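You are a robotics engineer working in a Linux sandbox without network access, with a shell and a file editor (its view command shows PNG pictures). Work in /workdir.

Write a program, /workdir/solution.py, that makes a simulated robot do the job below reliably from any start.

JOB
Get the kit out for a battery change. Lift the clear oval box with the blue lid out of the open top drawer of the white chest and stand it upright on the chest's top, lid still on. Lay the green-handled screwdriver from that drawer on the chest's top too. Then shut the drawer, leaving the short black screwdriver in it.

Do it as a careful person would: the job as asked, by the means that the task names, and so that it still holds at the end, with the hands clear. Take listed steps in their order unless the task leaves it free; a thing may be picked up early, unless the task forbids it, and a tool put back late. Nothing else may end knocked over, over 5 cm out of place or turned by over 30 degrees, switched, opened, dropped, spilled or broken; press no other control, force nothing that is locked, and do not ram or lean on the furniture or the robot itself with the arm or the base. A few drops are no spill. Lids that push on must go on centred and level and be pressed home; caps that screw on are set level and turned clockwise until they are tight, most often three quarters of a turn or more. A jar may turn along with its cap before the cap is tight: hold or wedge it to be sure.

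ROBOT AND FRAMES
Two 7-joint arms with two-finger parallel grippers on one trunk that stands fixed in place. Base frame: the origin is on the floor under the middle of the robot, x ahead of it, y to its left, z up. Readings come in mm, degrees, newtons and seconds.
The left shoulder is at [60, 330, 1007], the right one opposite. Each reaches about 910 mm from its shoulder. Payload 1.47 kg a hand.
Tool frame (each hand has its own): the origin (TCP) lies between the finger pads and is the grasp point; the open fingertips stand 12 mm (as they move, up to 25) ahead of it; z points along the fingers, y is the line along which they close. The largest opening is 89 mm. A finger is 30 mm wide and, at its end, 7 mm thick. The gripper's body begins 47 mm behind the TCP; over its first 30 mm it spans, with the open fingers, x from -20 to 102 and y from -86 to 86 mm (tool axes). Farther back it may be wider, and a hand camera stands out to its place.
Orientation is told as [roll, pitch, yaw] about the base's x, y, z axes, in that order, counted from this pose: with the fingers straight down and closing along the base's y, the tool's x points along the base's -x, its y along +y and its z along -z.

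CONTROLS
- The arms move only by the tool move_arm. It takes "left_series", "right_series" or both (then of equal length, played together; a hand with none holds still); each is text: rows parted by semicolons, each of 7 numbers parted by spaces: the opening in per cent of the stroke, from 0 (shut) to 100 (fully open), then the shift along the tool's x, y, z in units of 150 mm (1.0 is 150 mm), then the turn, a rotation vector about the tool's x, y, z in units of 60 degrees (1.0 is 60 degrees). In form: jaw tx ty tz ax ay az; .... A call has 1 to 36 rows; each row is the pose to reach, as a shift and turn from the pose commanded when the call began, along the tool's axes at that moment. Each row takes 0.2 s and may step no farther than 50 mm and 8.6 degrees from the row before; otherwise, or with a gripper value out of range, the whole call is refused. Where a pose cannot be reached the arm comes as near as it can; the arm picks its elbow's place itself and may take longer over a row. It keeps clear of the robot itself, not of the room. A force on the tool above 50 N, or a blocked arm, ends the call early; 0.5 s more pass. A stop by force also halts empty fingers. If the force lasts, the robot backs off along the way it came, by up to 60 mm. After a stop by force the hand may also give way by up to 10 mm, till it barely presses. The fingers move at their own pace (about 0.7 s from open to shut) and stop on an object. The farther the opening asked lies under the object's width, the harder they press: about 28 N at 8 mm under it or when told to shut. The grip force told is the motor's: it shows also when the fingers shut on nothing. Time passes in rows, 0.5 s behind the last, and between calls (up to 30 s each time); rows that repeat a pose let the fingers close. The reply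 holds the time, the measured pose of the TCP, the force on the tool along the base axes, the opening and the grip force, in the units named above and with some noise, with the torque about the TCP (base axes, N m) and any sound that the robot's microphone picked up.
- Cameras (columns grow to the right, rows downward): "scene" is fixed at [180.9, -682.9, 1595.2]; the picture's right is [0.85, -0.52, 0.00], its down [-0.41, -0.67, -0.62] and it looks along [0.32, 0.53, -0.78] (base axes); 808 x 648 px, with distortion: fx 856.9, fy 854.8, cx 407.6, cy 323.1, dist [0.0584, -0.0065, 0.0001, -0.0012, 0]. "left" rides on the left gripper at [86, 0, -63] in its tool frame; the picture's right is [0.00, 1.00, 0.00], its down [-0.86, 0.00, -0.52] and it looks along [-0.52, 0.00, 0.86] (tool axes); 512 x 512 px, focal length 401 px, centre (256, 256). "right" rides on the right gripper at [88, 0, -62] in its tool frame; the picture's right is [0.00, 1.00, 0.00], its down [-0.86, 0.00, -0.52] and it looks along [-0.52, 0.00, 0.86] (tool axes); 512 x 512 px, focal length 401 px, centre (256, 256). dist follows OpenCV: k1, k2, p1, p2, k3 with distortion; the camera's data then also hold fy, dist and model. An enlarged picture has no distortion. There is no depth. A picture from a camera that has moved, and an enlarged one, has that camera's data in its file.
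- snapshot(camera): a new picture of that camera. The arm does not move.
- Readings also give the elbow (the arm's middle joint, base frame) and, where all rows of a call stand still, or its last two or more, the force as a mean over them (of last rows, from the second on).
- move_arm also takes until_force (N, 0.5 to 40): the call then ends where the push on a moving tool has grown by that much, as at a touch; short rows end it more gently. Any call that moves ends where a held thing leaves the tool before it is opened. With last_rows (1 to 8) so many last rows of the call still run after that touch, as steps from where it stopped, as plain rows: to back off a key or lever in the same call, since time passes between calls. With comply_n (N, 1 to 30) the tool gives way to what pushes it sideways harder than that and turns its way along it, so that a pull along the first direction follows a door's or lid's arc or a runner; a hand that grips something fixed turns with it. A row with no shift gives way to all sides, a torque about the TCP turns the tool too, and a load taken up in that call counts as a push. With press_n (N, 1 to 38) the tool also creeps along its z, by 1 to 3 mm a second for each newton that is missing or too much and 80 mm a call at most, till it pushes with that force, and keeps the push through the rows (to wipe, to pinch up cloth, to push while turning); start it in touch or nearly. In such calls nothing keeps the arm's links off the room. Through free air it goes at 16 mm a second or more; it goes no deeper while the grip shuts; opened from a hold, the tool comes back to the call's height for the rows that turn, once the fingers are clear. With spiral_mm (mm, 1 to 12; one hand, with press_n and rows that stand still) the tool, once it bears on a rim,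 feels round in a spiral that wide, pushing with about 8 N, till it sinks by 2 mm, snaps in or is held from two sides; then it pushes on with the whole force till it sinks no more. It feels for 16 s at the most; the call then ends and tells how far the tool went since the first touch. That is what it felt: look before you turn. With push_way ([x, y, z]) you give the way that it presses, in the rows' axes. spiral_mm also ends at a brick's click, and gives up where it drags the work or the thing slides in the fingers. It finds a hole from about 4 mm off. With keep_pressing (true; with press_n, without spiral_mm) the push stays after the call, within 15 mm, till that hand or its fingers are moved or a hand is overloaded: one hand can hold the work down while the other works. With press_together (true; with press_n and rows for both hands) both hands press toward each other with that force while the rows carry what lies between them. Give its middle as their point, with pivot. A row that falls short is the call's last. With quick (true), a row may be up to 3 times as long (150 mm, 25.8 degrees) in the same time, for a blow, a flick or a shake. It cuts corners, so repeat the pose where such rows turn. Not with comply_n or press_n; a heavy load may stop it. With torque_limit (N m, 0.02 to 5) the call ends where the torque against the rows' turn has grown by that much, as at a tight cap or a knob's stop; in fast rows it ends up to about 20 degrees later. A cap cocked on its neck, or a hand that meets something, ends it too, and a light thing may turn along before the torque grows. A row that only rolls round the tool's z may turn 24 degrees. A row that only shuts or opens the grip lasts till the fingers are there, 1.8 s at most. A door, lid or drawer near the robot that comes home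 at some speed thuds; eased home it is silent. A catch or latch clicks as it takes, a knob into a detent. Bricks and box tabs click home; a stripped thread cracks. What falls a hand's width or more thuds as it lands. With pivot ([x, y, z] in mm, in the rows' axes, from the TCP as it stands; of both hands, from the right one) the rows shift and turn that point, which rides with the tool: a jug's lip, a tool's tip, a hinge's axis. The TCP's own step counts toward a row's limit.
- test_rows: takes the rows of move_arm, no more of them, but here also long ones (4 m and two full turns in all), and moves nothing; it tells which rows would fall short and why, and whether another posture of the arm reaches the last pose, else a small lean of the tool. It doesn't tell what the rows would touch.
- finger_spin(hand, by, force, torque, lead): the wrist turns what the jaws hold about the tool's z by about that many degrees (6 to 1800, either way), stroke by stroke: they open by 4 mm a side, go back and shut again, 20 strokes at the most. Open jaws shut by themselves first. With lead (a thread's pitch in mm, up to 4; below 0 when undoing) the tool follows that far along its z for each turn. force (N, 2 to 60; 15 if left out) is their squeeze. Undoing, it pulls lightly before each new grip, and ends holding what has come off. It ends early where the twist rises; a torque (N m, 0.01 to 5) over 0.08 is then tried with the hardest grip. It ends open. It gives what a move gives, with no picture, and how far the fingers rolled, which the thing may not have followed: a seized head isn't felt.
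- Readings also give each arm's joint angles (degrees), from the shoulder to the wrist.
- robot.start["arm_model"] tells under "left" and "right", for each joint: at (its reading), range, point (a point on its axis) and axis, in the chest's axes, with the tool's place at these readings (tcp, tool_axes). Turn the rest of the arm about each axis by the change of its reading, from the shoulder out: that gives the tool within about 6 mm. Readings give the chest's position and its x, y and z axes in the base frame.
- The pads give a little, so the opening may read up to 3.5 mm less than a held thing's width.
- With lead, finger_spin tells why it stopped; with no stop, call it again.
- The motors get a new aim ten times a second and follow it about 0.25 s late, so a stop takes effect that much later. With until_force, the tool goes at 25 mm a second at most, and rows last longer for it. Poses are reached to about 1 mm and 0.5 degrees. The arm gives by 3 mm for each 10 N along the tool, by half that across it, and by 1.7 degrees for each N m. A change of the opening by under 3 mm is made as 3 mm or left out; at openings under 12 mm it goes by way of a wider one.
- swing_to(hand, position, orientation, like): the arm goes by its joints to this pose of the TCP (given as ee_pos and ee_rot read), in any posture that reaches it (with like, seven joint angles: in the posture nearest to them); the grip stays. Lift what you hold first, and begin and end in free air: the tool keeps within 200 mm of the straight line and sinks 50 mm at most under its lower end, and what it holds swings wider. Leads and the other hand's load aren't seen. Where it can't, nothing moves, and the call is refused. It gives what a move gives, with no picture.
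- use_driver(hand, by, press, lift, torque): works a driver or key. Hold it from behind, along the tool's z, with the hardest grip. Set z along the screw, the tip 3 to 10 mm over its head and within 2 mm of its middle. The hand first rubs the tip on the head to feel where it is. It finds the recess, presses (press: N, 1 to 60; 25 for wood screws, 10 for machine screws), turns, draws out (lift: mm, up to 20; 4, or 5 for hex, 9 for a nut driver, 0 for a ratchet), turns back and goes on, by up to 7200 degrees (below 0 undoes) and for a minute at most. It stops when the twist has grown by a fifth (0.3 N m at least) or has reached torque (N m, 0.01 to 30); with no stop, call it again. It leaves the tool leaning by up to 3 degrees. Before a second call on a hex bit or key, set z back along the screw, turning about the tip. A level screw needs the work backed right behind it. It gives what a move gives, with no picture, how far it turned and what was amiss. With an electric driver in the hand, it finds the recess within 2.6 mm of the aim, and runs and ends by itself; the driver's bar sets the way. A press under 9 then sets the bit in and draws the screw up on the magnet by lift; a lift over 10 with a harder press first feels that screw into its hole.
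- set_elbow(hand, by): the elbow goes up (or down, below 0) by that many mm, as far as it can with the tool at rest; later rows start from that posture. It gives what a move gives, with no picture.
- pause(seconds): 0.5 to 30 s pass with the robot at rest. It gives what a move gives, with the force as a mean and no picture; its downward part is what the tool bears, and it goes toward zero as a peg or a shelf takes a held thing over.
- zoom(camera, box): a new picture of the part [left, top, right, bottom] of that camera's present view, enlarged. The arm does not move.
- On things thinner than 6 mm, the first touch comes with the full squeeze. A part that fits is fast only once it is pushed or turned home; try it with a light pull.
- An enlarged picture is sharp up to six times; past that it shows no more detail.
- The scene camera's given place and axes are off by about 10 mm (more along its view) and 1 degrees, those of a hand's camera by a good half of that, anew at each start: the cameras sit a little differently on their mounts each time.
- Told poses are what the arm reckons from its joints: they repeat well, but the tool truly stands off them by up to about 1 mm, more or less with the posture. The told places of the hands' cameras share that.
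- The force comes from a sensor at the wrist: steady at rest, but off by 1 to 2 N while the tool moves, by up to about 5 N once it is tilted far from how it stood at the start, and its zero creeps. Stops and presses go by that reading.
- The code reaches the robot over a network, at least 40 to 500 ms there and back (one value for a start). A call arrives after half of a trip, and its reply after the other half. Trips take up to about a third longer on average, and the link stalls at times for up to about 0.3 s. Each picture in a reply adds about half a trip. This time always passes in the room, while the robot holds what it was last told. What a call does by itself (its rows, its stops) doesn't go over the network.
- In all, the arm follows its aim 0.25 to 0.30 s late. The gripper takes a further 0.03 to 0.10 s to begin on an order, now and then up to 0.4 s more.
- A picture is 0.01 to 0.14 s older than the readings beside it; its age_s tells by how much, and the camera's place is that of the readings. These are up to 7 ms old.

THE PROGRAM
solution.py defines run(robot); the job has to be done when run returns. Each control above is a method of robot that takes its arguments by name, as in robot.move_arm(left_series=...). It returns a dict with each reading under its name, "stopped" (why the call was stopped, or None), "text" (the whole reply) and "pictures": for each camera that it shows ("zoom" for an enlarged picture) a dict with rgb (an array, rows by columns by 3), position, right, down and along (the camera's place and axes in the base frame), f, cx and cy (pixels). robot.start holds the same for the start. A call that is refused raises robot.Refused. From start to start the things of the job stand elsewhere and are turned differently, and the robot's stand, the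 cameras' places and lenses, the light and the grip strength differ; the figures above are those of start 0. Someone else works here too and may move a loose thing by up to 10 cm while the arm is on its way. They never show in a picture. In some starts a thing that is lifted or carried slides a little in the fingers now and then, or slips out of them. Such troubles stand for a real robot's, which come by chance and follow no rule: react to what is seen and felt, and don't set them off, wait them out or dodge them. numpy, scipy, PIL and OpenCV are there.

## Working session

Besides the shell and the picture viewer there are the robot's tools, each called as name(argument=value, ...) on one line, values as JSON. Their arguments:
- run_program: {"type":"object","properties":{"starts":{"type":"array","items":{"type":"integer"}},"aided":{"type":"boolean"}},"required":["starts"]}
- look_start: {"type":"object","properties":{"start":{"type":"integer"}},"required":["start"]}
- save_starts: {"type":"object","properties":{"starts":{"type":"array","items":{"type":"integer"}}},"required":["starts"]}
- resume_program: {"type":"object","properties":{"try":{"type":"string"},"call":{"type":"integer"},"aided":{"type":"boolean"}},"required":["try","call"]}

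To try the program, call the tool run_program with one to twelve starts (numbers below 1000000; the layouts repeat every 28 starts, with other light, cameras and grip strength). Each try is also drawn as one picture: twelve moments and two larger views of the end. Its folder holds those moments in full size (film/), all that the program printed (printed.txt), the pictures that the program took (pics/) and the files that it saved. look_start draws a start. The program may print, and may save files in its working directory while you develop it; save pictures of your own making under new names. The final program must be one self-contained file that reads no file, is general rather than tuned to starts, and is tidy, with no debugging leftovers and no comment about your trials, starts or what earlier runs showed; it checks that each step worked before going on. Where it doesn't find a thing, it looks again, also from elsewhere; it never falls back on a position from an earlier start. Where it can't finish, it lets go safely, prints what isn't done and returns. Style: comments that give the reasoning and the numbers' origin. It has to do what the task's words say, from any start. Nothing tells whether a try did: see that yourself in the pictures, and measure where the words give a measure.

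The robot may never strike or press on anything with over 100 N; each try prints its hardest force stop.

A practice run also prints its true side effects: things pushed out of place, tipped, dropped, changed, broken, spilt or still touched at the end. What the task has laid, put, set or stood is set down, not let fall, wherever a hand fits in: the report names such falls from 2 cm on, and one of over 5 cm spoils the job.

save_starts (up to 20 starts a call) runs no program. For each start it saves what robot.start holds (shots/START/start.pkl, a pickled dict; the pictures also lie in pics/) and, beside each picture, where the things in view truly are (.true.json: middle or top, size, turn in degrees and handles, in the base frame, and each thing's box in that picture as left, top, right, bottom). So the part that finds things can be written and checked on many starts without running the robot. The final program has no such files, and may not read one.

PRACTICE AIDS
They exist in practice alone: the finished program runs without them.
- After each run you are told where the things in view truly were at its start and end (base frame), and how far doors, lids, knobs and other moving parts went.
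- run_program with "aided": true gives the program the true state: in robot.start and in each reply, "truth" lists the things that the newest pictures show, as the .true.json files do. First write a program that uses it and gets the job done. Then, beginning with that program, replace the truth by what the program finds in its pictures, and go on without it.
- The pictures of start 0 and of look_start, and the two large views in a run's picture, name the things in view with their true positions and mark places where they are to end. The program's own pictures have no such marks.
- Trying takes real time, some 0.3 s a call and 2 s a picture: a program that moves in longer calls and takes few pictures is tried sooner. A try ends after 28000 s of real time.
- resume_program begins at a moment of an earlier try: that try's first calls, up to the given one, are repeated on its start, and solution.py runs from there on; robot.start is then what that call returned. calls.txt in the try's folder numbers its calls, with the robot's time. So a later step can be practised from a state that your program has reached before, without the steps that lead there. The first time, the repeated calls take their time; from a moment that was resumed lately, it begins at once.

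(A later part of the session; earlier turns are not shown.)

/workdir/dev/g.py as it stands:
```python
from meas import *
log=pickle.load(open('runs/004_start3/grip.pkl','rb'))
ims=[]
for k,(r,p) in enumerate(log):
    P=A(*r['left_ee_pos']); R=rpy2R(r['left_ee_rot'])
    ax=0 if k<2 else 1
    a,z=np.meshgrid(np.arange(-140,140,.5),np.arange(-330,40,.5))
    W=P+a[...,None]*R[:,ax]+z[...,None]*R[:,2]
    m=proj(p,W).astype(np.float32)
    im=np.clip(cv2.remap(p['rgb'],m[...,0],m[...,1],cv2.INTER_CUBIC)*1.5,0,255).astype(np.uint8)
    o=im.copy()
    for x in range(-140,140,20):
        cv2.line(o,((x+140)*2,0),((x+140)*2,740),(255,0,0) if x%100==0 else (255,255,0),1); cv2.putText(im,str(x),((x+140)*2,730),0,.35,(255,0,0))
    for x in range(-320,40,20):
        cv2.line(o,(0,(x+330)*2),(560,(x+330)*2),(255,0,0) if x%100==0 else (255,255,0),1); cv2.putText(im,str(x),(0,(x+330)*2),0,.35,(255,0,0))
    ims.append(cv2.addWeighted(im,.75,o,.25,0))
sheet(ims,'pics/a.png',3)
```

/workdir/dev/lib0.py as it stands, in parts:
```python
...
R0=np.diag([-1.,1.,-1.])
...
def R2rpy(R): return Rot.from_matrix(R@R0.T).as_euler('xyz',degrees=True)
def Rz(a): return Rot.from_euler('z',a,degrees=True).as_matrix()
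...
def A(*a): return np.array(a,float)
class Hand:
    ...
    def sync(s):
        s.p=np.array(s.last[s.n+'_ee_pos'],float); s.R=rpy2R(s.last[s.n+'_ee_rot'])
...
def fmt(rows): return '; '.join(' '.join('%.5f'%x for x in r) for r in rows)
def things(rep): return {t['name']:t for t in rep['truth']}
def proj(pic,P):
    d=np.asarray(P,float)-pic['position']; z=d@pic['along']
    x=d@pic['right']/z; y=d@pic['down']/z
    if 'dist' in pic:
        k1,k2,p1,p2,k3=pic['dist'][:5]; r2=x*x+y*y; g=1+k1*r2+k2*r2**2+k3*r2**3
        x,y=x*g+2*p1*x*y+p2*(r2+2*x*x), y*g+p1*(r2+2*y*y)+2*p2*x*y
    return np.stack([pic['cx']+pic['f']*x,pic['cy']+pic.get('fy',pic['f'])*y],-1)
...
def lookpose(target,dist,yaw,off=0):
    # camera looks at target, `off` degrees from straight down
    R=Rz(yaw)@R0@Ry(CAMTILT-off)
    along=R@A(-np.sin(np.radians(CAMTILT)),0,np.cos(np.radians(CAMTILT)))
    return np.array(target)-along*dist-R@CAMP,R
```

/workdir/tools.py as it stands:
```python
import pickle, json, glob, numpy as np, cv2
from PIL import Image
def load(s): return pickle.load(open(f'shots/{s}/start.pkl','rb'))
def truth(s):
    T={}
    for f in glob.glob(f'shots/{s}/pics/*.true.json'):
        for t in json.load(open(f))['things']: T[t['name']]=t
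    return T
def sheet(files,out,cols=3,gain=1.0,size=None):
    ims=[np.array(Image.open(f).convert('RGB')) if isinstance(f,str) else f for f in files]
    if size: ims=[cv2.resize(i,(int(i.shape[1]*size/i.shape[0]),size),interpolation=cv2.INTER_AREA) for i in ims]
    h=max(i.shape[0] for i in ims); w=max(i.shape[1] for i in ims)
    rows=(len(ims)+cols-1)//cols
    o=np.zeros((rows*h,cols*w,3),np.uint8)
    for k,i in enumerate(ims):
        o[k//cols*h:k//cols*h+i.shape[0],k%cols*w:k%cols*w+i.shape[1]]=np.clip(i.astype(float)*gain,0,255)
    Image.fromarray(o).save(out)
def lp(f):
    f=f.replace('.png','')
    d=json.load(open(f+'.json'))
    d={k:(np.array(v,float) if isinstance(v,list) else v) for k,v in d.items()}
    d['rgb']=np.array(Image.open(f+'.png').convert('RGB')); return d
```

View /workdir/pics/a.png

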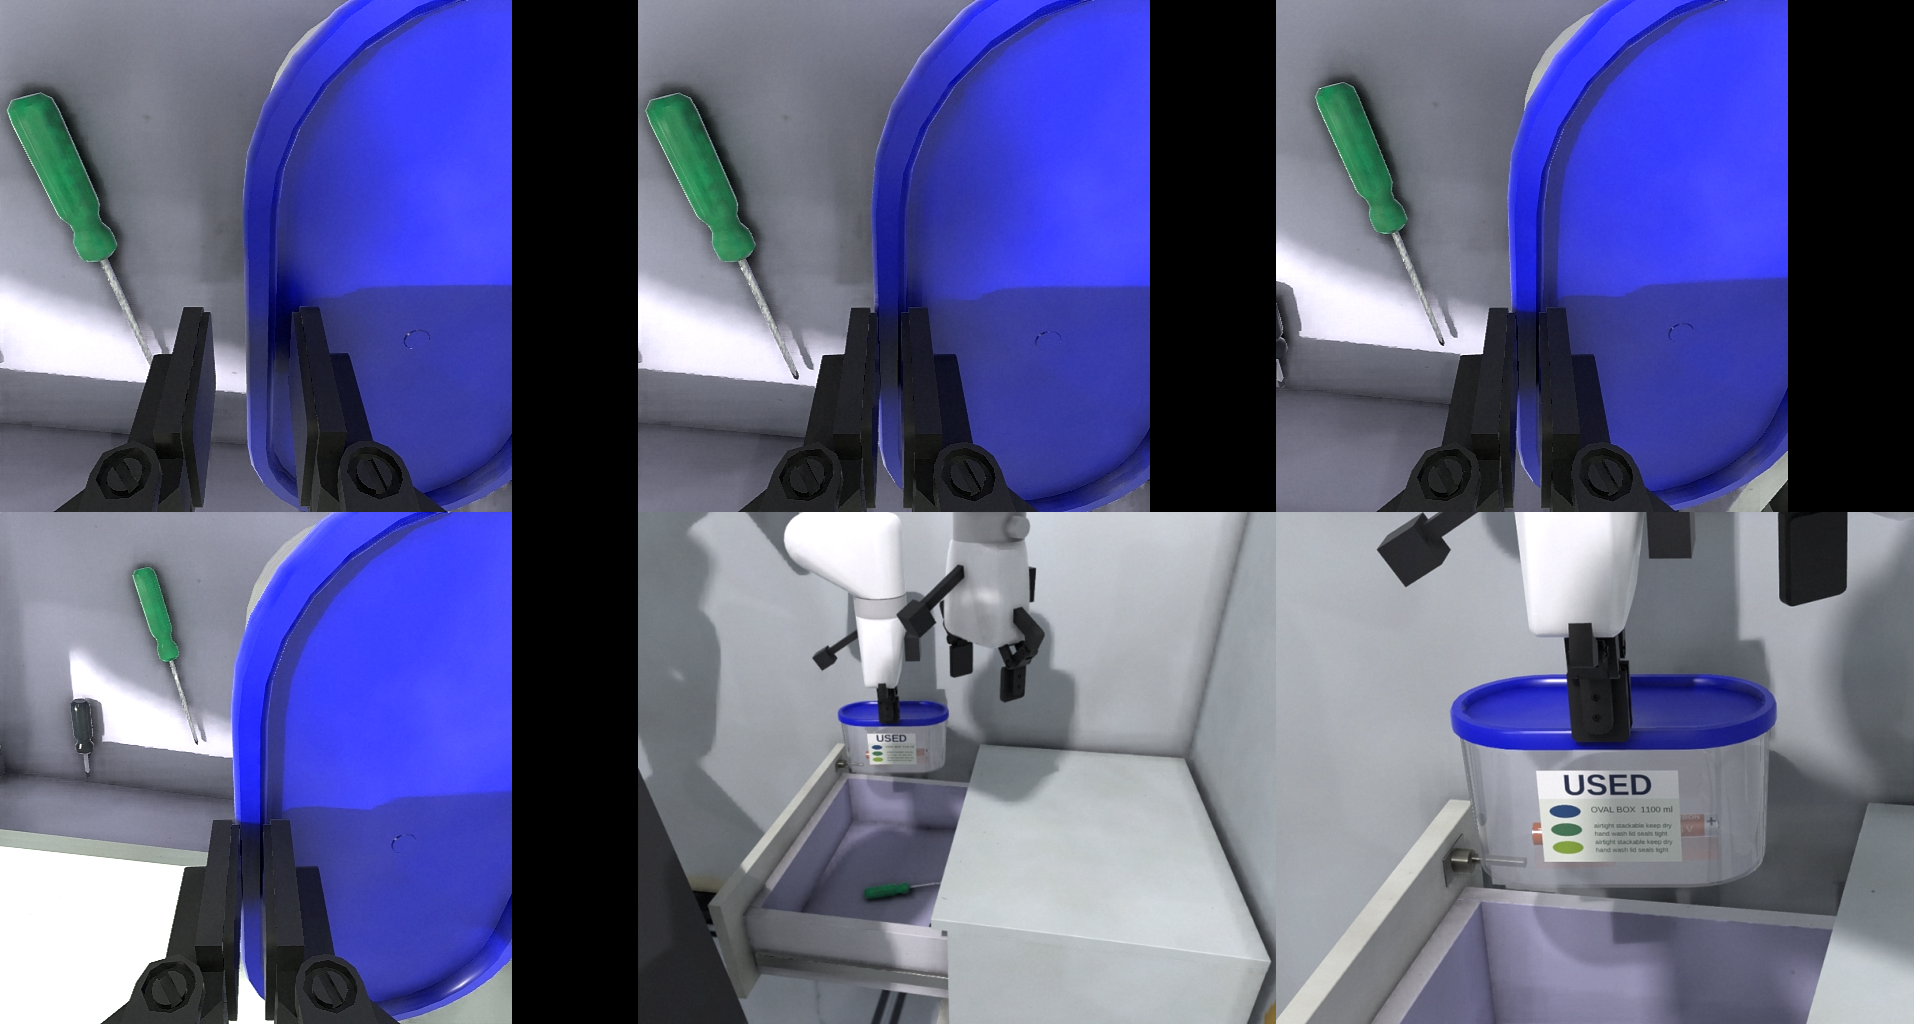

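```bash
cd /workdir; python3 dev/g.py
```

```text
(no output)
```

View /workdir/pics/a.png

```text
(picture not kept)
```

```bash
cd /workdir; cat > dev/kin0.py <<'E'
def skew(a): return np.array([[0,-a[2],a[1]],[a[2],0,-a[0]],[-a[1],a[0],0.]])
class Kin:
    def __init__(s,start,n):
        m=start['arm_model'][n]; c=A(*start['chest position']); X=np.array(start['chest axes'])
        s.at=A(*m['at']); s.pt=c+np.array(m['point'])@X; s.ax=np.array(m['axis'])@X
        s.ax/=np.linalg.norm(s.ax,axis=1)[:,None]
        s.tcp=c+np.array(m['tcp'])@X; s.T=Rot.from_matrix((np.array(m['tool_axes'])@X).T).as_matrix(); s.rng=np.array(m['range'])
        s.K=np.array([skew(a) for a in s.ax]); s.K2=s.K@s.K
    def fk(s,q):
        d=np.radians(q-s.at)[:,None,None]; M=np.eye(3)+np.sin(d)*s.K+(1-np.cos(d))*s.K2
        R=np.eye(3); t=np.zeros(3); P=[];X=[]
        for i in range(7):
            p=R@s.pt[i]+t; P.append(p); X.append(R@s.ax[i]); R=R@M[i]; t=p-R@s.pt[i]
        return R@s.tcp+t,R@s.T,np.array(P),np.array(X)
    def ik(s,p,R,q,planar=False):
        q=np.array(q,float)
        for _ in range(40):
            p0,R0_,P,X=s.fk(q); e=np.r_[(p-p0)/300,Rot.from_matrix(R@R0_.T).as_rotvec()]
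            if np.linalg.norm(e)<1e-3: return q
            J=np.vstack([np.cross(X,p0-P).T/300,X.T])
            if planar: J[:,2]=0
            dq=J.T@np.linalg.solve(J@J.T+1e-3*np.eye(6),e)
            q+=np.degrees(dq)*min(1,.4/np.abs(dq).max())
        return None
    def swivel(s,q):
        _,_,P,_=s.fk(np.array(q)); w=P[4]-P[0]; w/=np.linalg.norm(w); e=P[3]-P[0]
        side=np.cross(A(0,0,1),w); side/=np.linalg.norm(side); up=np.cross(w,side)
        return np.degrees(np.arctan2(e@side,e@up))
def split(R):
    z=-R[:,2]; ax=np.cross(A(0,0,1),z); n=np.linalg.norm(ax)
    lean=ax/n*np.arctan2(n,z[2]) if n>1e-9 else np.zeros(3)
    M=Rot.from_rotvec(-lean).as_matrix()@R@R0.T
    return lean,np.degrees(np.arctan2(M[1,0],M[0,0]))
def join(lean,yaw): return Rot.from_rotvec(lean).as_matrix()@Rz(yaw)@R0
def travel(h,p,R,log):
    h.sync(); l0,y0=split(h.R); l1,y1=split(R); dy=(y1-y0+180)%360-180; q0=A(*h.last[h.n+'_joint angles'])
    for d in (dy,dy-360*np.sign(dy)):
        n=int(max(np.linalg.norm(p-h.p)/35,np.hypot(d,np.degrees(np.linalg.norm(l1-l0)))/7.5))+1
        path=[(h.p+(p-h.p)*k/n,join(l0+(l1-l0)*k/n,y0+d*k/n)) for k in range(1,n+1)]
        q=q0
        for a,b in path:
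            q=h.k.ik(a,b,q)
            if q is None: break
        if q is not None and abs(q[6])<170: break
    else: print('no way',p); return
    while path:
        h.sync(); part,path=path[:36],path[36:]
        rows=[[h.jaw,*(h.R.T@(a-h.p)/150),*(Rot.from_matrix(h.R.T@b).as_rotvec(degrees=True)/60)] for a,b in part]
        h.last=h.r.move_arm(**{h.n+'_series':fmt(rows)})
    h.sync(); q1=A(*h.last[h.n+'_joint angles'])
    print(h.n,'t',h.last['t'],np.round(p),'err',np.round(h.p-p,1),'pred',np.round(q).astype(int),'got',np.round(q1).astype(int),'swivel %.0f -> pred %.0f got %.0f'%(h.k.swivel(q0),h.k.swivel(q),h.k.swivel(q1)),h.last['stopped'])
E
cat > dev/e4.py <<'E'
def run(robot):
    T=things(robot.start); C=A(*T['drawer chest top']['top']); C[2]=0
    U=A(-1,1,0)/2**.5; V=A(1,1,0)/2**.5; Z=A(0,0,1)
    L=Hand(robot,'left'); Rr=Hand(robot,'right'); log=[]
    def snap(h):
        h.last=robot.pause(seconds=.5)
        rep=robot.snapshot(camera=h.n); log.append((h.n,{k:v for k,v in h.last.items() if k!='pictures'},rep['pictures'][h.n],rep['truth']))
    for h,s in ((L,1),(Rr,-1)):
        h.k=Kin(robot.start,h.n); h.jaw=100
        p=A(320,s*270,900)
        travel(h,p,R0,log)
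        R=Rz(-s*55)@R0
        q=h.k.ik(p,R,[15,-20,0,155,0,45,140],True); print('like',q)
        h.last=robot.swing_to(hand=h.n,position=list(p),orientation=list(R2rpy(R)),like=list(q)); print(h.last['t'],h.last[h.n+'_joint angles'],h.last['stopped'])
        snap(h)
    D=C+320*U+500*Z
    for h,s,views in ((L,1,[(-100,25),(160,10),(45,20)]),(Rr,-1,[(110,25),(225,5),(-30,25)])):
        for yaw,off in views:
            p,R=lookpose(D-40*V,400,yaw,off); travel(h,p,R,log); snap(h)
        travel(h,A(320,s*270,900),Rz(-s*55)@R0,log)
    pickle.dump((T,log),open('views.pkl','wb'))
E
cat dev/lib0.py dev/kin0.py dev/e4.py > solution.py
python3 - <<'E'
from solution import *
U=A(-1,1,0)/2**.5; V=A(1,1,0)/2**.5; Z=A(0,0,1)
for yaw,off in [(-100,25),(160,10),(45,20),(110,25),(225,5),(-30,25)]:
    p,R=lookpose(320*U+500*Z-40*V,400,yaw,off); w=p-R[:,2]*270
    print(yaw,np.round([p@U,p@V,p[2]]),np.round([w@U,w@V,w[2]]))
E
```

```text
-100 [372.  34. 791.] [ 355.   10. 1059.]
160 [309. -35. 804.] [ 397.  -76. 1056.]
45 [ 320. -105.  797.] [ 320.  -53. 1062.]
110 [238. -78. 791.] [ 264.  -66. 1059.]
225 [320. -55. 804.] [ 320. -173. 1047.]
-30 [407. -63. 791.] [ 379.  -56. 1059.]
```

run_program(starts=[0,11,6], aided=true)

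```text
start 0: the program ran to its end; ended at 62 s after 29 calls; force stops 0; side effects: none; picture: runs/005_start0/film.png
truly, at the start (base frame, mm): oval box middle [573.0, 96.0, 474.0], turned 160.0 degrees; drawer chest top top [694.0, -140.0, 603.0], turned -135.0 degrees; cross-head screwdriver middle [393.0, 36.0, 434.0], turned 100.0 degrees; top drawer middle [451.0, 104.0, 464.0], slid to 300.0 (shut 0.0, open 300.0); drawer lock middle [501.0, 323.0, 561.0], turned to -0.0 degrees (shut 0.0, open 90.0); blue box lid middle [573.0, 96.0, 521.0], turned 160.0 degrees
truly, at the end (base frame, mm): oval box middle [573.0, 96.0, 474.0], turned 160.0 degrees; drawer chest top top [694.0, -140.0, 603.0], turned -135.0 degrees; cross-head screwdriver middle [393.0, 36.0, 434.0], turned 100.0 degrees; top drawer middle [451.0, 104.0, 464.0], slid to 300.0 (shut 0.0, open 300.0); drawer lock middle [501.0, 323.0, 561.0], turned to -0.0 degrees (shut 0.0, open 90.0)
truly, parts that move: top drawer slides from 0 (shut) to 300 (open) mm: 300 at the start, 300 to 300 on the way, 300 at the end; drawer lock turns from 0 (shut) to 90 (open) degrees: -0 at the start, -0 to -0 on the way, -0 at the end
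left t 1.2 [320. 270. 900.] err [ 0.  -0.2  0.2] pred [  37  -41  -23  161  -18   59 -152] got [  36  -41  -23  161  -18   59 -152] swivel 9 -> pred 19 got 19 None
like [ 1.30143357e+01 -3.77354536e+01  0.00000000e+00  1.61144514e+02
  2.93510092e-03  5.65847546e+01  1.38003909e+02]
7.7 [12.4, -37.5, 0.8, 161.0, 0.3, 56.6, 137.8] None
right t 10.4 [ 320. -270.  900.] err [-0.1  0.1  0. ] pred [  39  -41  -26  160  -20   59 -151] got [  39  -41  -26  160  -19   59 -151] swivel -7 -> pred -21 got -21 None
like [ 1.29547473e+01 -3.77756424e+01  0.00000000e+00  1.61160637e+02
 -2.74239685e-03  5.66056596e+01  1.37971196e+02]
16.8 [12.6, -37.5, 0.6, 161.0, 0.1, 56.5, 137.8] None
left t 20.8 [455. 147. 791.] err [0.7 1.3 1.5] pred [ 21  12   6 134 -12  36 117] got [ 20  12   7 134 -12  36 117] swivel -1 -> pred 1 got 1 None
left t 25.4 [451.  54. 804.] err [ 0.3 -1.1  0.2] pred [ 19  11  13 141 -43   9  52] got [ 20  11  12 141 -42   9  51] swivel 1 -> pred 2 got 2 None
left t 31.2 [394.  12. 797.] err [-0.8 -0.8 -1.3] pred [-17  27  57 129 -19  39 -83] got [-16  27  56 129 -18  38 -83] swivel 2 -> pred 23 got 22 None
left t 40.0 [320. 270. 900.] err [1.2 0.7 0.6] pred [-41 -57  50 158  42  72 102] got [-41 -56  50 158  42  73 102] swivel 22 -> pred -50 got -50 None
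right t 42.4 [470. -27. 791.] err [ 0.7 -0.5  1. ] pred [ 27  24  12 117 -16  43 120] got [ 26  24  12 117 -16  43 120] swivel 0 -> pred -5 got -5 None
right t 47.4 [429.  48. 804.] err [0.1 0.1 0.2] pred [ 19  20  20 133 -53   3  43] got [ 20  20  19 134 -51   3  41] swivel -5 -> pred -7 got -6 None
right t 52.1 [361. 103. 791.] err [-0.4 -0.1 -0.4] pred [  0  45  59 112 -42  51 -70] got [  1  44  59 111 -41  51 -70] swivel -6 -> pred -37 got -37 None
right t 61.9 [ 320. -270.  900.] err [-0.3 -0.2  0.7] pred [-39 -55  48 158  40  71 103] got [-38 -55  48 158  40  71 104] swivel -37 -> pred 47 got 47 None

start 11: the program ran to its end; ended at 60 s after 28 calls; force stops 0; side effects: none; picture: runs/005_start11/film.png
truly, at the start (base frame, mm): oval box middle [560.0, 229.0, 474.0], turned -59.0 degrees; drawer chest top top [729.0, -105.0, 603.0], turned -135.0 degrees; cross-head screwdriver middle [449.0, 92.0, 434.0], turned -87.0 degrees; top drawer middle [486.0, 139.0, 464.0], slid to 300.0 (shut 0.0, open 300.0); drawer lock middle [536.0, 358.0, 561.0], turned to -0.0 degrees (shut 0.0, open 90.0); blue box lid middle [560.0, 229.0, 521.0], turned -59.0 degrees
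truly, at the end (base frame, mm): oval box middle [560.0, 229.0, 474.0], turned -59.0 degrees; drawer chest top top [729.0, -105.0, 603.0], turned -135.0 degrees; cross-head screwdriver middle [449.0, 92.0, 434.0], turned -87.0 degrees; top drawer middle [486.0, 139.0, 464.0], slid to 300.0 (shut 0.0, open 300.0); drawer lock middle [536.0, 358.0, 561.0], turned to -0.0 degrees (shut 0.0, open 90.0)
truly, parts that move: top drawer slides from 0 (shut) to 300 (open) mm: 300 at the start, 300 to 300 on the way, 300 at the end; drawer lock turns from 0 (shut) to 90 (open) degrees: -0 at the start, -0 to -0 on the way, -0 at the end
left t 2.0 [320. 270. 900.] err [-0.6  0.4 -0.5] pred [-76  32 109 137 145 -60  56] got [-76  32 109 137 144 -60  57] swivel 52 -> pred 33 got 33 None
like [ 1.30257487e+01 -3.77221288e+01  0.00000000e+00  1.61164506e+02
  8.79929756e-03  5.65657846e+01  1.38005744e+02]
5.7 [12.6, -37.8, 0.4, 161.2, 0.4, 56.5, 137.7] None
no way [ 320. -270.  900.]
like [ 1.29638899e+01 -3.78357238e+01  0.00000000e+00  1.61218359e+02
  4.48841974e-03  5.66217093e+01  1.37969317e+02]
13.6 [12.1, -37.6, 0.9, 161.2, 0.7, 56.5, 137.7] None
left t 17.0 [490. 182. 791.] err [ 0.8  0.2 -0.6] pred [ 19  15   2 130 -11  36 110] got [ 17  15   3 130 -12  36 110] swivel -0 -> pred 1 got 1 None
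left t 21.9 [486.  89. 804.] err [-0.2  0.2 -0.1] pred [ 13  13  13 140 -36   8  40] got [ 14  13  12 140 -35   8  39] swivel 1 -> pred 3 got 3 None
left t 27.1 [429.  47. 797.] err [0.6 0.1 0.2] pred [-22  29  57 127 -20  41 -88] got [-22  28  56 127 -20  40 -88] swivel 3 -> pred 24 got 23 None
left t 36.2 [320. 270. 900.] err [ 0.3  0.6 -0.1] pred [-41 -57  50 158  42  72 102] got [-41 -57  50 158  42  73 101] swivel 23 -> pred -50 got -50 None
right t 39.3 [505.   8. 791.] err [-0.7  0.7 -0.2] pred [ 28  32  13 104 -17  48 120] got [ 28  32  13 104 -17  48 121] swivel 1 -> pred -7 got -7 None
right t 44.5 [464.  83. 804.] err [-0.1  0.1  0.3] pred [ 16  28  25 123 -52  10  41] got [ 18  27  24 123 -50   9  40] swivel -7 -> pred -11 got -11 None
right t 49.8 [396. 138. 791.] err [ 0.1 -0.1  0.4] pred [  6  52  57  99 -44  57 -71] got [  7  52  57  99 -43  57 -72] swivel -11 -> pred -42 got -41 None
right t 59.9 [ 320. -270.  900.] err [ 0.1  0.2 -0.8] pred [-34 -52  45 159  37  68 107] got [-34 -52  45 159  37  68 107] swivel -41 -> pred 42 got 42 None

start 6: the program ran to its end; ended at 65 s after 28 calls; force stops 0; side effects: none; picture: runs/005_start6/film.png
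truly, at the start (base frame, mm): oval box middle [632.0, 132.0, 474.0], turned 129.0 degrees; drawer chest top top [800.0, -176.0, 603.0], turned -135.0 degrees; cross-head screwdriver middle [482.0, 40.0, 434.0], turned -169.0 degrees; top drawer middle [557.0, 68.0, 464.0], slid to 300.0 (shut 0.0, open 300.0); drawer lock middle [607.0, 288.0, 561.0], turned to -0.0 degrees (shut 0.0, open 90.0); blue box lid middle [632.0, 132.0, 521.0], turned 129.0 degrees; zinc-carbon battery middle [601.0, 151.0, 435.0], turned 137.0 degrees
truly, at the end (base frame, mm): oval box middle [632.0, 132.0, 474.0], turned 129.0 degrees; drawer chest top top [800.0, -176.0, 603.0], turned -135.0 degrees; cross-head screwdriver middle [482.0, 40.0, 434.0], turned -169.0 degrees; top drawer middle [557.0, 68.0, 464.0], slid to 300.0 (shut 0.0, open 300.0); drawer lock middle [607.0, 288.0, 561.0], turned to -0.0 degrees (shut 0.0, open 90.0)
truly, parts that move: top drawer slides from 0 (shut) to 300 (open) mm: 300 at the start, 300 to 300 on the way, 300 at the end; drawer lock turns from 0 (shut) to 90 (open) degrees: -0 at the start, -0 to -0 on the way, -0 at the end
no way [320. 270. 900.]
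like [ 1.30010865e+01 -3.77785227e+01  0.00000000e+00  1.61189042e+02
  7.47826644e-03  5.65869892e+01  1.37992123e+02]
6.9 [12.0, -37.5, 1.0, 161.0, 0.7, 56.7, 137.4] None
right t 10.2 [ 320. -270.  900.] err [-0.1 -0.2 -0.4] pred [  35  -40  -22  161  -17   59 -153] got [  35  -40  -22  161  -16   58 -153] swivel -3 -> pred -18 got -17 None
like [ 1.30048461e+01 -3.78166168e+01  0.00000000e+00  1.61209342e+02
 -2.87145514e-03  5.66100301e+01  1.38012585e+02]
16.8 [12.4, -37.7, 0.7, 161.1, 0.3, 56.7, 137.9] None
left t 21.1 [561. 111. 791.] err [ 0.1 -0.4  0.6] pred [ 20  29   6 108 -13  45 114] got [ 19  29   7 108 -13  45 115] swivel -1 -> pred 3 got 3 None
left t 26.1 [557.  18. 804.] err [ 0.2 -0.1  0.2] pred [ 11  28  20 118 -40  19  44] got [ 12  27  19 118 -38  18  43] swivel 3 -> pred 9 got 9 None
left t 31.6 [500. -24. 797.] err [-0.9 -0.1 -0.4] pred [-11  49  56 102 -35  54 -78] got [-11  49  56 102 -35  54 -78] swivel 9 -> pred 39 got 39 None
left t 40.8 [320. 270. 900.] err [0.1 0.3 0.9] pred [-35 -52  45 159  37  68 106] got [-34 -52  45 159  36  68 107] swivel 39 -> pred -42 got -42 None
right t 43.7 [576. -63. 791.] err [-0.   0.5  1. ] pred [ 23  35   8  99 -14  48 109] got [ 22  35   8  99 -14  48 109] swivel 1 -> pred -4 got -5 None
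right t 49.1 [535.  12. 804.] err [-0.2 -0.7  0.4] pred [  2  30  29 122 -41   8  19] got [  3  29  28 123 -39   8  17] swivel -5 -> pred -14 got -14 None
right t 54.4 [467.  67. 791.] err [0.6 1.1 0.7] pred [ -4  51  57 100 -43  58 -82] got [ -3  50  57 100 -42  57 -82] swivel -14 -> pred -41 got -40 None
right t 64.7 [ 320. -270.  900.] err [ 0.4  0.5 -0.5] pred [-34 -52  45 159  37  68 107] got [-34 -52  45 159  37  68 106] swivel -40 -> pred 42 got 42 None
```

```bash
cd /workdir; python3 -c "
from tools import *
ims=[]
for s in (0,6):
    T,log=pickle.load(open(f'runs/005_start{s}/views.pkl','rb'))
    ims+=[l[2]['rgb'] for l in log]
sheet(ims,'pics/a.png',4,1.3,400)"
```

```text
(no output)
```

View /workdir/pics/a.png

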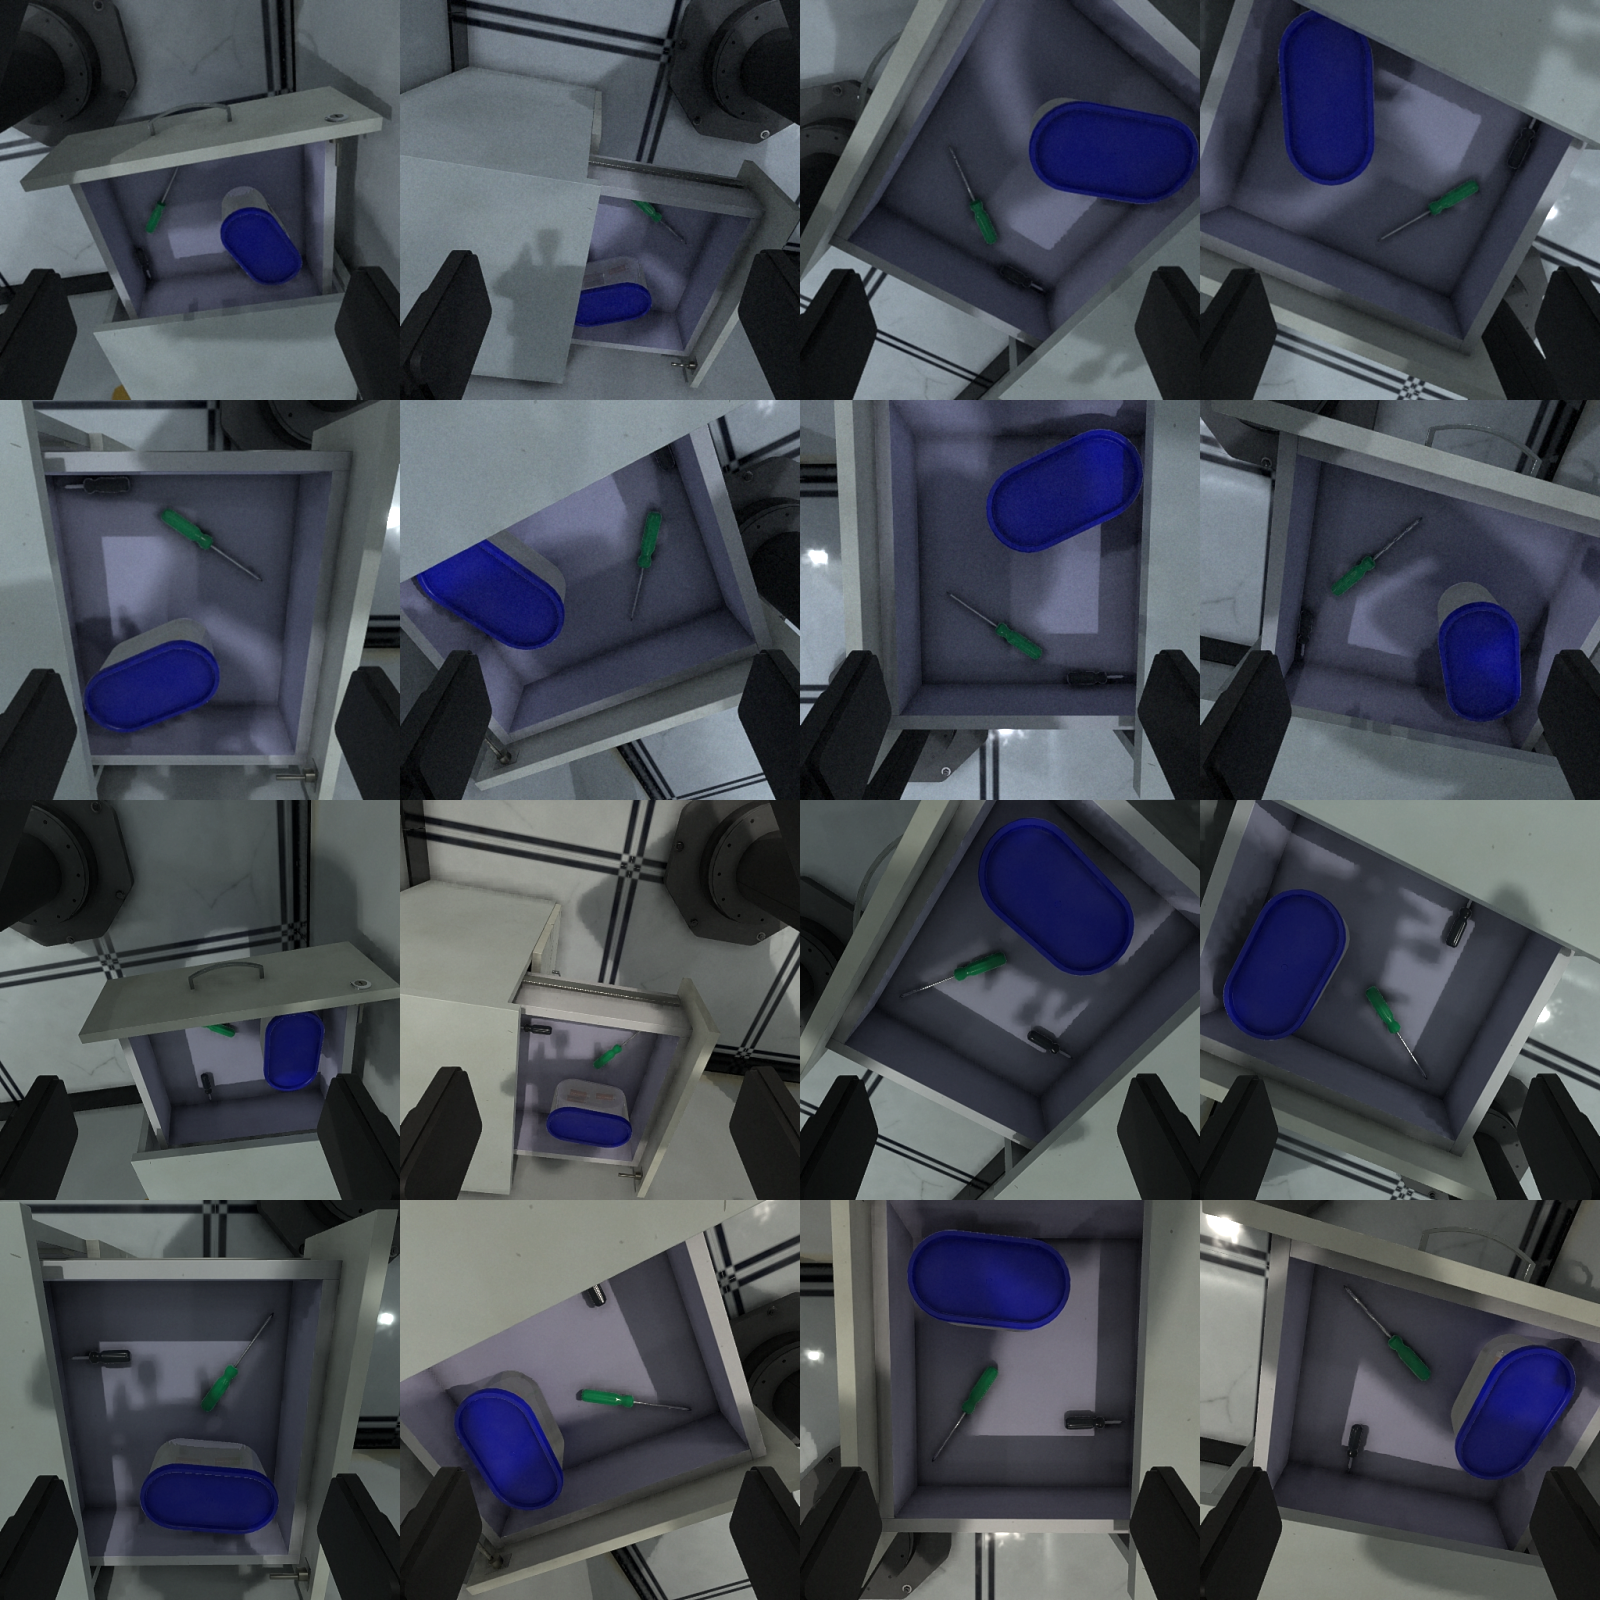

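```bash
cd /workdir; cat > dev/dims.py <<'E'
from meas import *
from scipy.optimize import least_squares
from scipy.ndimage import map_coordinates
P0=dict(tf=190,tb=-190,tw=240,tu=585,pi=472,po=490,pw=238,pt=583,pb=405,wi=185,wo=201,wt=530,fi=455,bi=152)
names=list(P0)
def model(d):
    g=type('g',(),d); E={}
    E['topf']=[(g.tf,-g.tw,603),(g.tf,g.tw,603)]; E['topf2']=[(g.tf,-g.tw,g.tu),(g.tf,g.tw,g.tu)]; E['topb']=[(g.tb,-g.tw,603),(g.tb,g.tw,603)]
    E['pi']=[(g.pi,-g.pw,g.pt),(g.pi,g.pw,g.pt)];E['po']=[(g.po,-g.pw,g.pt),(g.po,g.pw,g.pt)];E['pb']=[(g.po,-g.pw,g.pb),(g.po,g.pw,g.pb)]
    E['fi']=[(g.fi,-g.wi,g.wt),(g.fi,g.wi,g.wt)];E['ff']=[(g.fi,-g.wi,425),(g.fi,g.wi,425)];E['bf']=[(g.bi,-g.wi,425),(g.bi,g.wi,425)]
    for s in(-1,1):
        E[f'tops{s}']=[(g.tb,s*g.tw,603),(g.tf,s*g.tw,603)]
        E[f'wi{s}']=[(g.bi,s*g.wi,g.wt),(g.fi,s*g.wi,g.wt)];E[f'wo{s}']=[(g.bi,s*g.wo,g.wt),(g.pi,s*g.wo,g.wt)];E[f'wf{s}']=[(g.bi,s*g.wi,425),(g.fi,s*g.wi,425)]
        E[f'pv{s}']=[(g.po,s*g.pw,g.pb),(g.po,s*g.pw,g.pt)];E[f'pvi{s}']=[(g.pi,s*g.pw,g.pb),(g.pi,s*g.pw,g.pt)]
    S=[(g.tb,g.tf,-g.tw,g.tw,g.tu,603),(g.pi,g.po,-g.pw,g.pw,g.pb,g.pt),(g.bi,g.pi,g.wi,g.wo,410,g.wt),(g.bi,g.pi,-g.wo,-g.wi,410,g.wt),(g.fi,g.pi,-g.wo,g.wo,410,g.wt),(g.bi,g.pi,-g.wo,g.wo,410,425),(g.tb,172,-240,-222,0,585)]
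    e=np.array(list(E.values()),float); t=np.linspace(.06,.94,14)[None,:,None]
    pts=(e[:,:1]*(1-t)+e[:,1:]*t).reshape(-1,3); dirs=np.repeat(e[:,1]-e[:,0],14,0); dirs/=np.linalg.norm(dirs,axis=1)[:,None]
    return pts,dirs,np.array(S,float).reshape(-1,3,2),np.repeat(list(E),14)
B=np.array([U,V,[0,0,1]])
def corr(p,x):
    M=np.array([p['right'],p['down'],p['along']]).T; q=dict(p); q['position']=p['position']+M@x[:3]
    M=M@Rot.from_rotvec(x[3:6],degrees=True).as_matrix(); q['right'],q['down'],q['along']=M.T; q['f']=p['f']*(1+x[6]/100); return q
def visible(pts,eye,S):
    d=(eye-pts)[:,None,:]+1e-9; a=(S[None,:,:,0]+.5-pts[:,None])/d; b=(S[None,:,:,1]-.5-pts[:,None])/d
    lo=np.minimum(a,b).max(2); hi=np.maximum(a,b).min(2); return ~((lo<hi)&(hi>0)&(lo<1)).any(1)
views=[];Cs=[]
for k,s in enumerate((0,6,11)):
    T,log=pickle.load(open(f'runs/005_start{s}/views.pkl','rb')); C=A(*T['drawer chest top']['top']); C[2]=0
    for n,r,p,t in log:
        p['L']=cv2.GaussianBlur(np.log(p['rgb'].astype(np.float32)+15),(0,0),.8); views.append((2*k+(n=='right'),C,p))
x=np.r_[[P0[n] for n in names],np.zeros(42)]; nd=len(names)
for win in (12,8,6,4,3,3,2):
    pts,dirs,S,lab=model(dict(zip(names,x))); obs=[]
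    for c,C,p0 in views:
        p=corr(p0,x[nd+7*c:]); W=C+pts@B; a=proj(p,W); t=proj(p,W+dirs@B)-a; t/=np.linalg.norm(t,axis=1)[:,None]; n=t[:,::-1]*[1,-1]
        ok=visible(pts,B@(p['position']-C),S)&(a>12).all(1)&(a<500).all(1)&~((a[:,1]>310)&(abs(a[:,0]-256)>125))
        i=np.nonzero(ok)[0]; s=np.arange(-win-1,win+1.01,.5); l=np.arange(-7,8)
        m=(a[i,None,None]+s[None,:,None,None]*n[i,None,None]+l[None,None,:,None]*t[i,None,None]).astype(np.float32)
        pr=cv2.remap(p['L'],m.reshape(len(i),-1,2),None,cv2.INTER_LINEAR,borderMode=cv2.BORDER_REPLICATE).reshape(len(i),len(s),len(l),3).mean(2)
        g=np.linalg.norm(pr[:,4:]-pr[:,:-4],axis=2); j=g.argmax(1); good=(g.max(1)>.06)&(j>0)&(j<g.shape[1]-1)
        obs.append((i[good],(a[i]+s[2:-2][j][:,None]*n[i])[good],n[i][good]))
    def res(x):
        pts=model(dict(zip(names,x)))[0]; r=[]
        for (c,C,p0),(i,m,n) in zip(views,obs): r.append(((proj(corr(p0,x[nd+7*c:]),C+pts[i]@B)-m)*n).sum(1))
        return np.concatenate(r+[(x[nd:].reshape(-1,7)/[6,6,6,.6,.6,.6,1]).ravel(),(x[:nd]-[P0[n] for n in names])/30])
    o=least_squares(res,x,loss='cauchy',f_scale=max(.7,win/5),max_nfev=12); x=o.x
    print(win,len(o.fun),np.median(abs(o.fun)),{n:round(float(v),1) for n,v in zip(names,x)})
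print(np.round(x[nd:].reshape(-1,7),2))
ims=[]
for (c,C,p0),(i,m,n) in list(zip(views,obs))[6:12]:
    im=np.clip(cv2.resize(p0['rgb'],None,fx=1.25,fy=1.25)*1.5,0,255).astype(np.uint8)
    for a in proj(corr(p0,x[nd+7*c:]),C+pts[i]@B): cv2.circle(im,tuple(np.round((a+.5)*1.25-.5).astype(int)),1,(255,0,0),-1)
    ims.append(im)
sheet(ims,'pics/a.png',3)
E
time python3 dev/dims.py
```

```text
12 2732 1.1778441510923154 {'tf': 188.6, 'tb': -190.0, 'tw': 239.8, 'tu': 587.9, 'pi': 467.9, 'po': 485.8, 'pw': 238.6, 'pt': 582.6, 'pb': 404.5, 'wi': 185.4, 'wo': 203.0, 'wt': 531.8, 'fi': 449.9, 'bi': 151.1}
8 2891 0.5706259114295517 {'tf': 187.1, 'tb': -182.6, 'tw': 239.5, 'tu': 586.9, 'pi': 466.8, 'po': 484.7, 'pw': 237.6, 'pt': 582.3, 'pb': 401.1, 'wi': 185.1, 'wo': 203.0, 'wt': 531.5, 'fi': 448.8, 'bi': 150.0}
6 2819 0.49113235791675125 {'tf': 186.6, 'tb': -188.2, 'tw': 239.6, 'tu': 586.6, 'pi': 466.7, 'po': 484.5, 'pw': 237.5, 'pt': 582.4, 'pb': 401.0, 'wi': 185.0, 'wo': 202.9, 'wt': 531.7, 'fi': 448.7, 'bi': 146.5}
4 2697 0.46862905806182453 {'tf': 186.3, 'tb': -189.6, 'tw': 239.6, 'tu': 586.5, 'pi': 466.7, 'po': 484.4, 'pw': 237.3, 'pt': 582.5, 'pb': 400.7, 'wi': 185.0, 'wo': 202.8, 'wt': 531.8, 'fi': 448.6, 'bi': 147.2}
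3 2668 0.451549385473047 {'tf': 185.8, 'tb': -189.8, 'tw': 239.7, 'tu': 586.2, 'pi': 466.7, 'po': 484.3, 'pw': 237.4, 'pt': 582.7, 'pb': 401.0, 'wi': 184.9, 'wo': 202.7, 'wt': 532.1, 'fi': 448.7, 'bi': 146.5}
3 2663 0.47471899729106215 {'tf': 185.6, 'tb': -189.9, 'tw': 239.7, 'tu': 586.2, 'pi': 466.7, 'po': 484.4, 'pw': 237.5, 'pt': 582.7, 'pb': 400.8, 'wi': 185.0, 'wo': 202.8, 'wt': 532.0, 'fi': 448.8, 'bi': 146.2}
2 2505 0.4206600839112535 {'tf': 185.3, 'tb': -190.2, 'tw': 239.6, 'tu': 586.1, 'pi': 466.8, 'po': 484.5, 'pw': 237.6, 'pt': 583.0, 'pb': 400.5, 'wi': 185.1, 'wo': 202.9, 'wt': 532.2, 'fi': 448.8, 'bi': 146.0}
[[-0.72  3.32  4.47 -0.14 -0.15  0.4   0.18]
 [-4.04  9.4   2.11 -0.12 -0.41  0.34 -0.38]
 [-0.47 -1.01 -2.66 -0.07  0.76  0.23 -0.11]
 [-2.04  3.36  0.87  0.06  0.06  0.   -0.3 ]
 [-0.71 -5.84 -1.2  -0.29  0.46 -0.78 -1.33]
 [-1.56 -4.54 -5.69  0.26 -0.27 -0.14 -0.27]]
real	0m5.367s
user	0m8.743s
sys	0m0.227s
```

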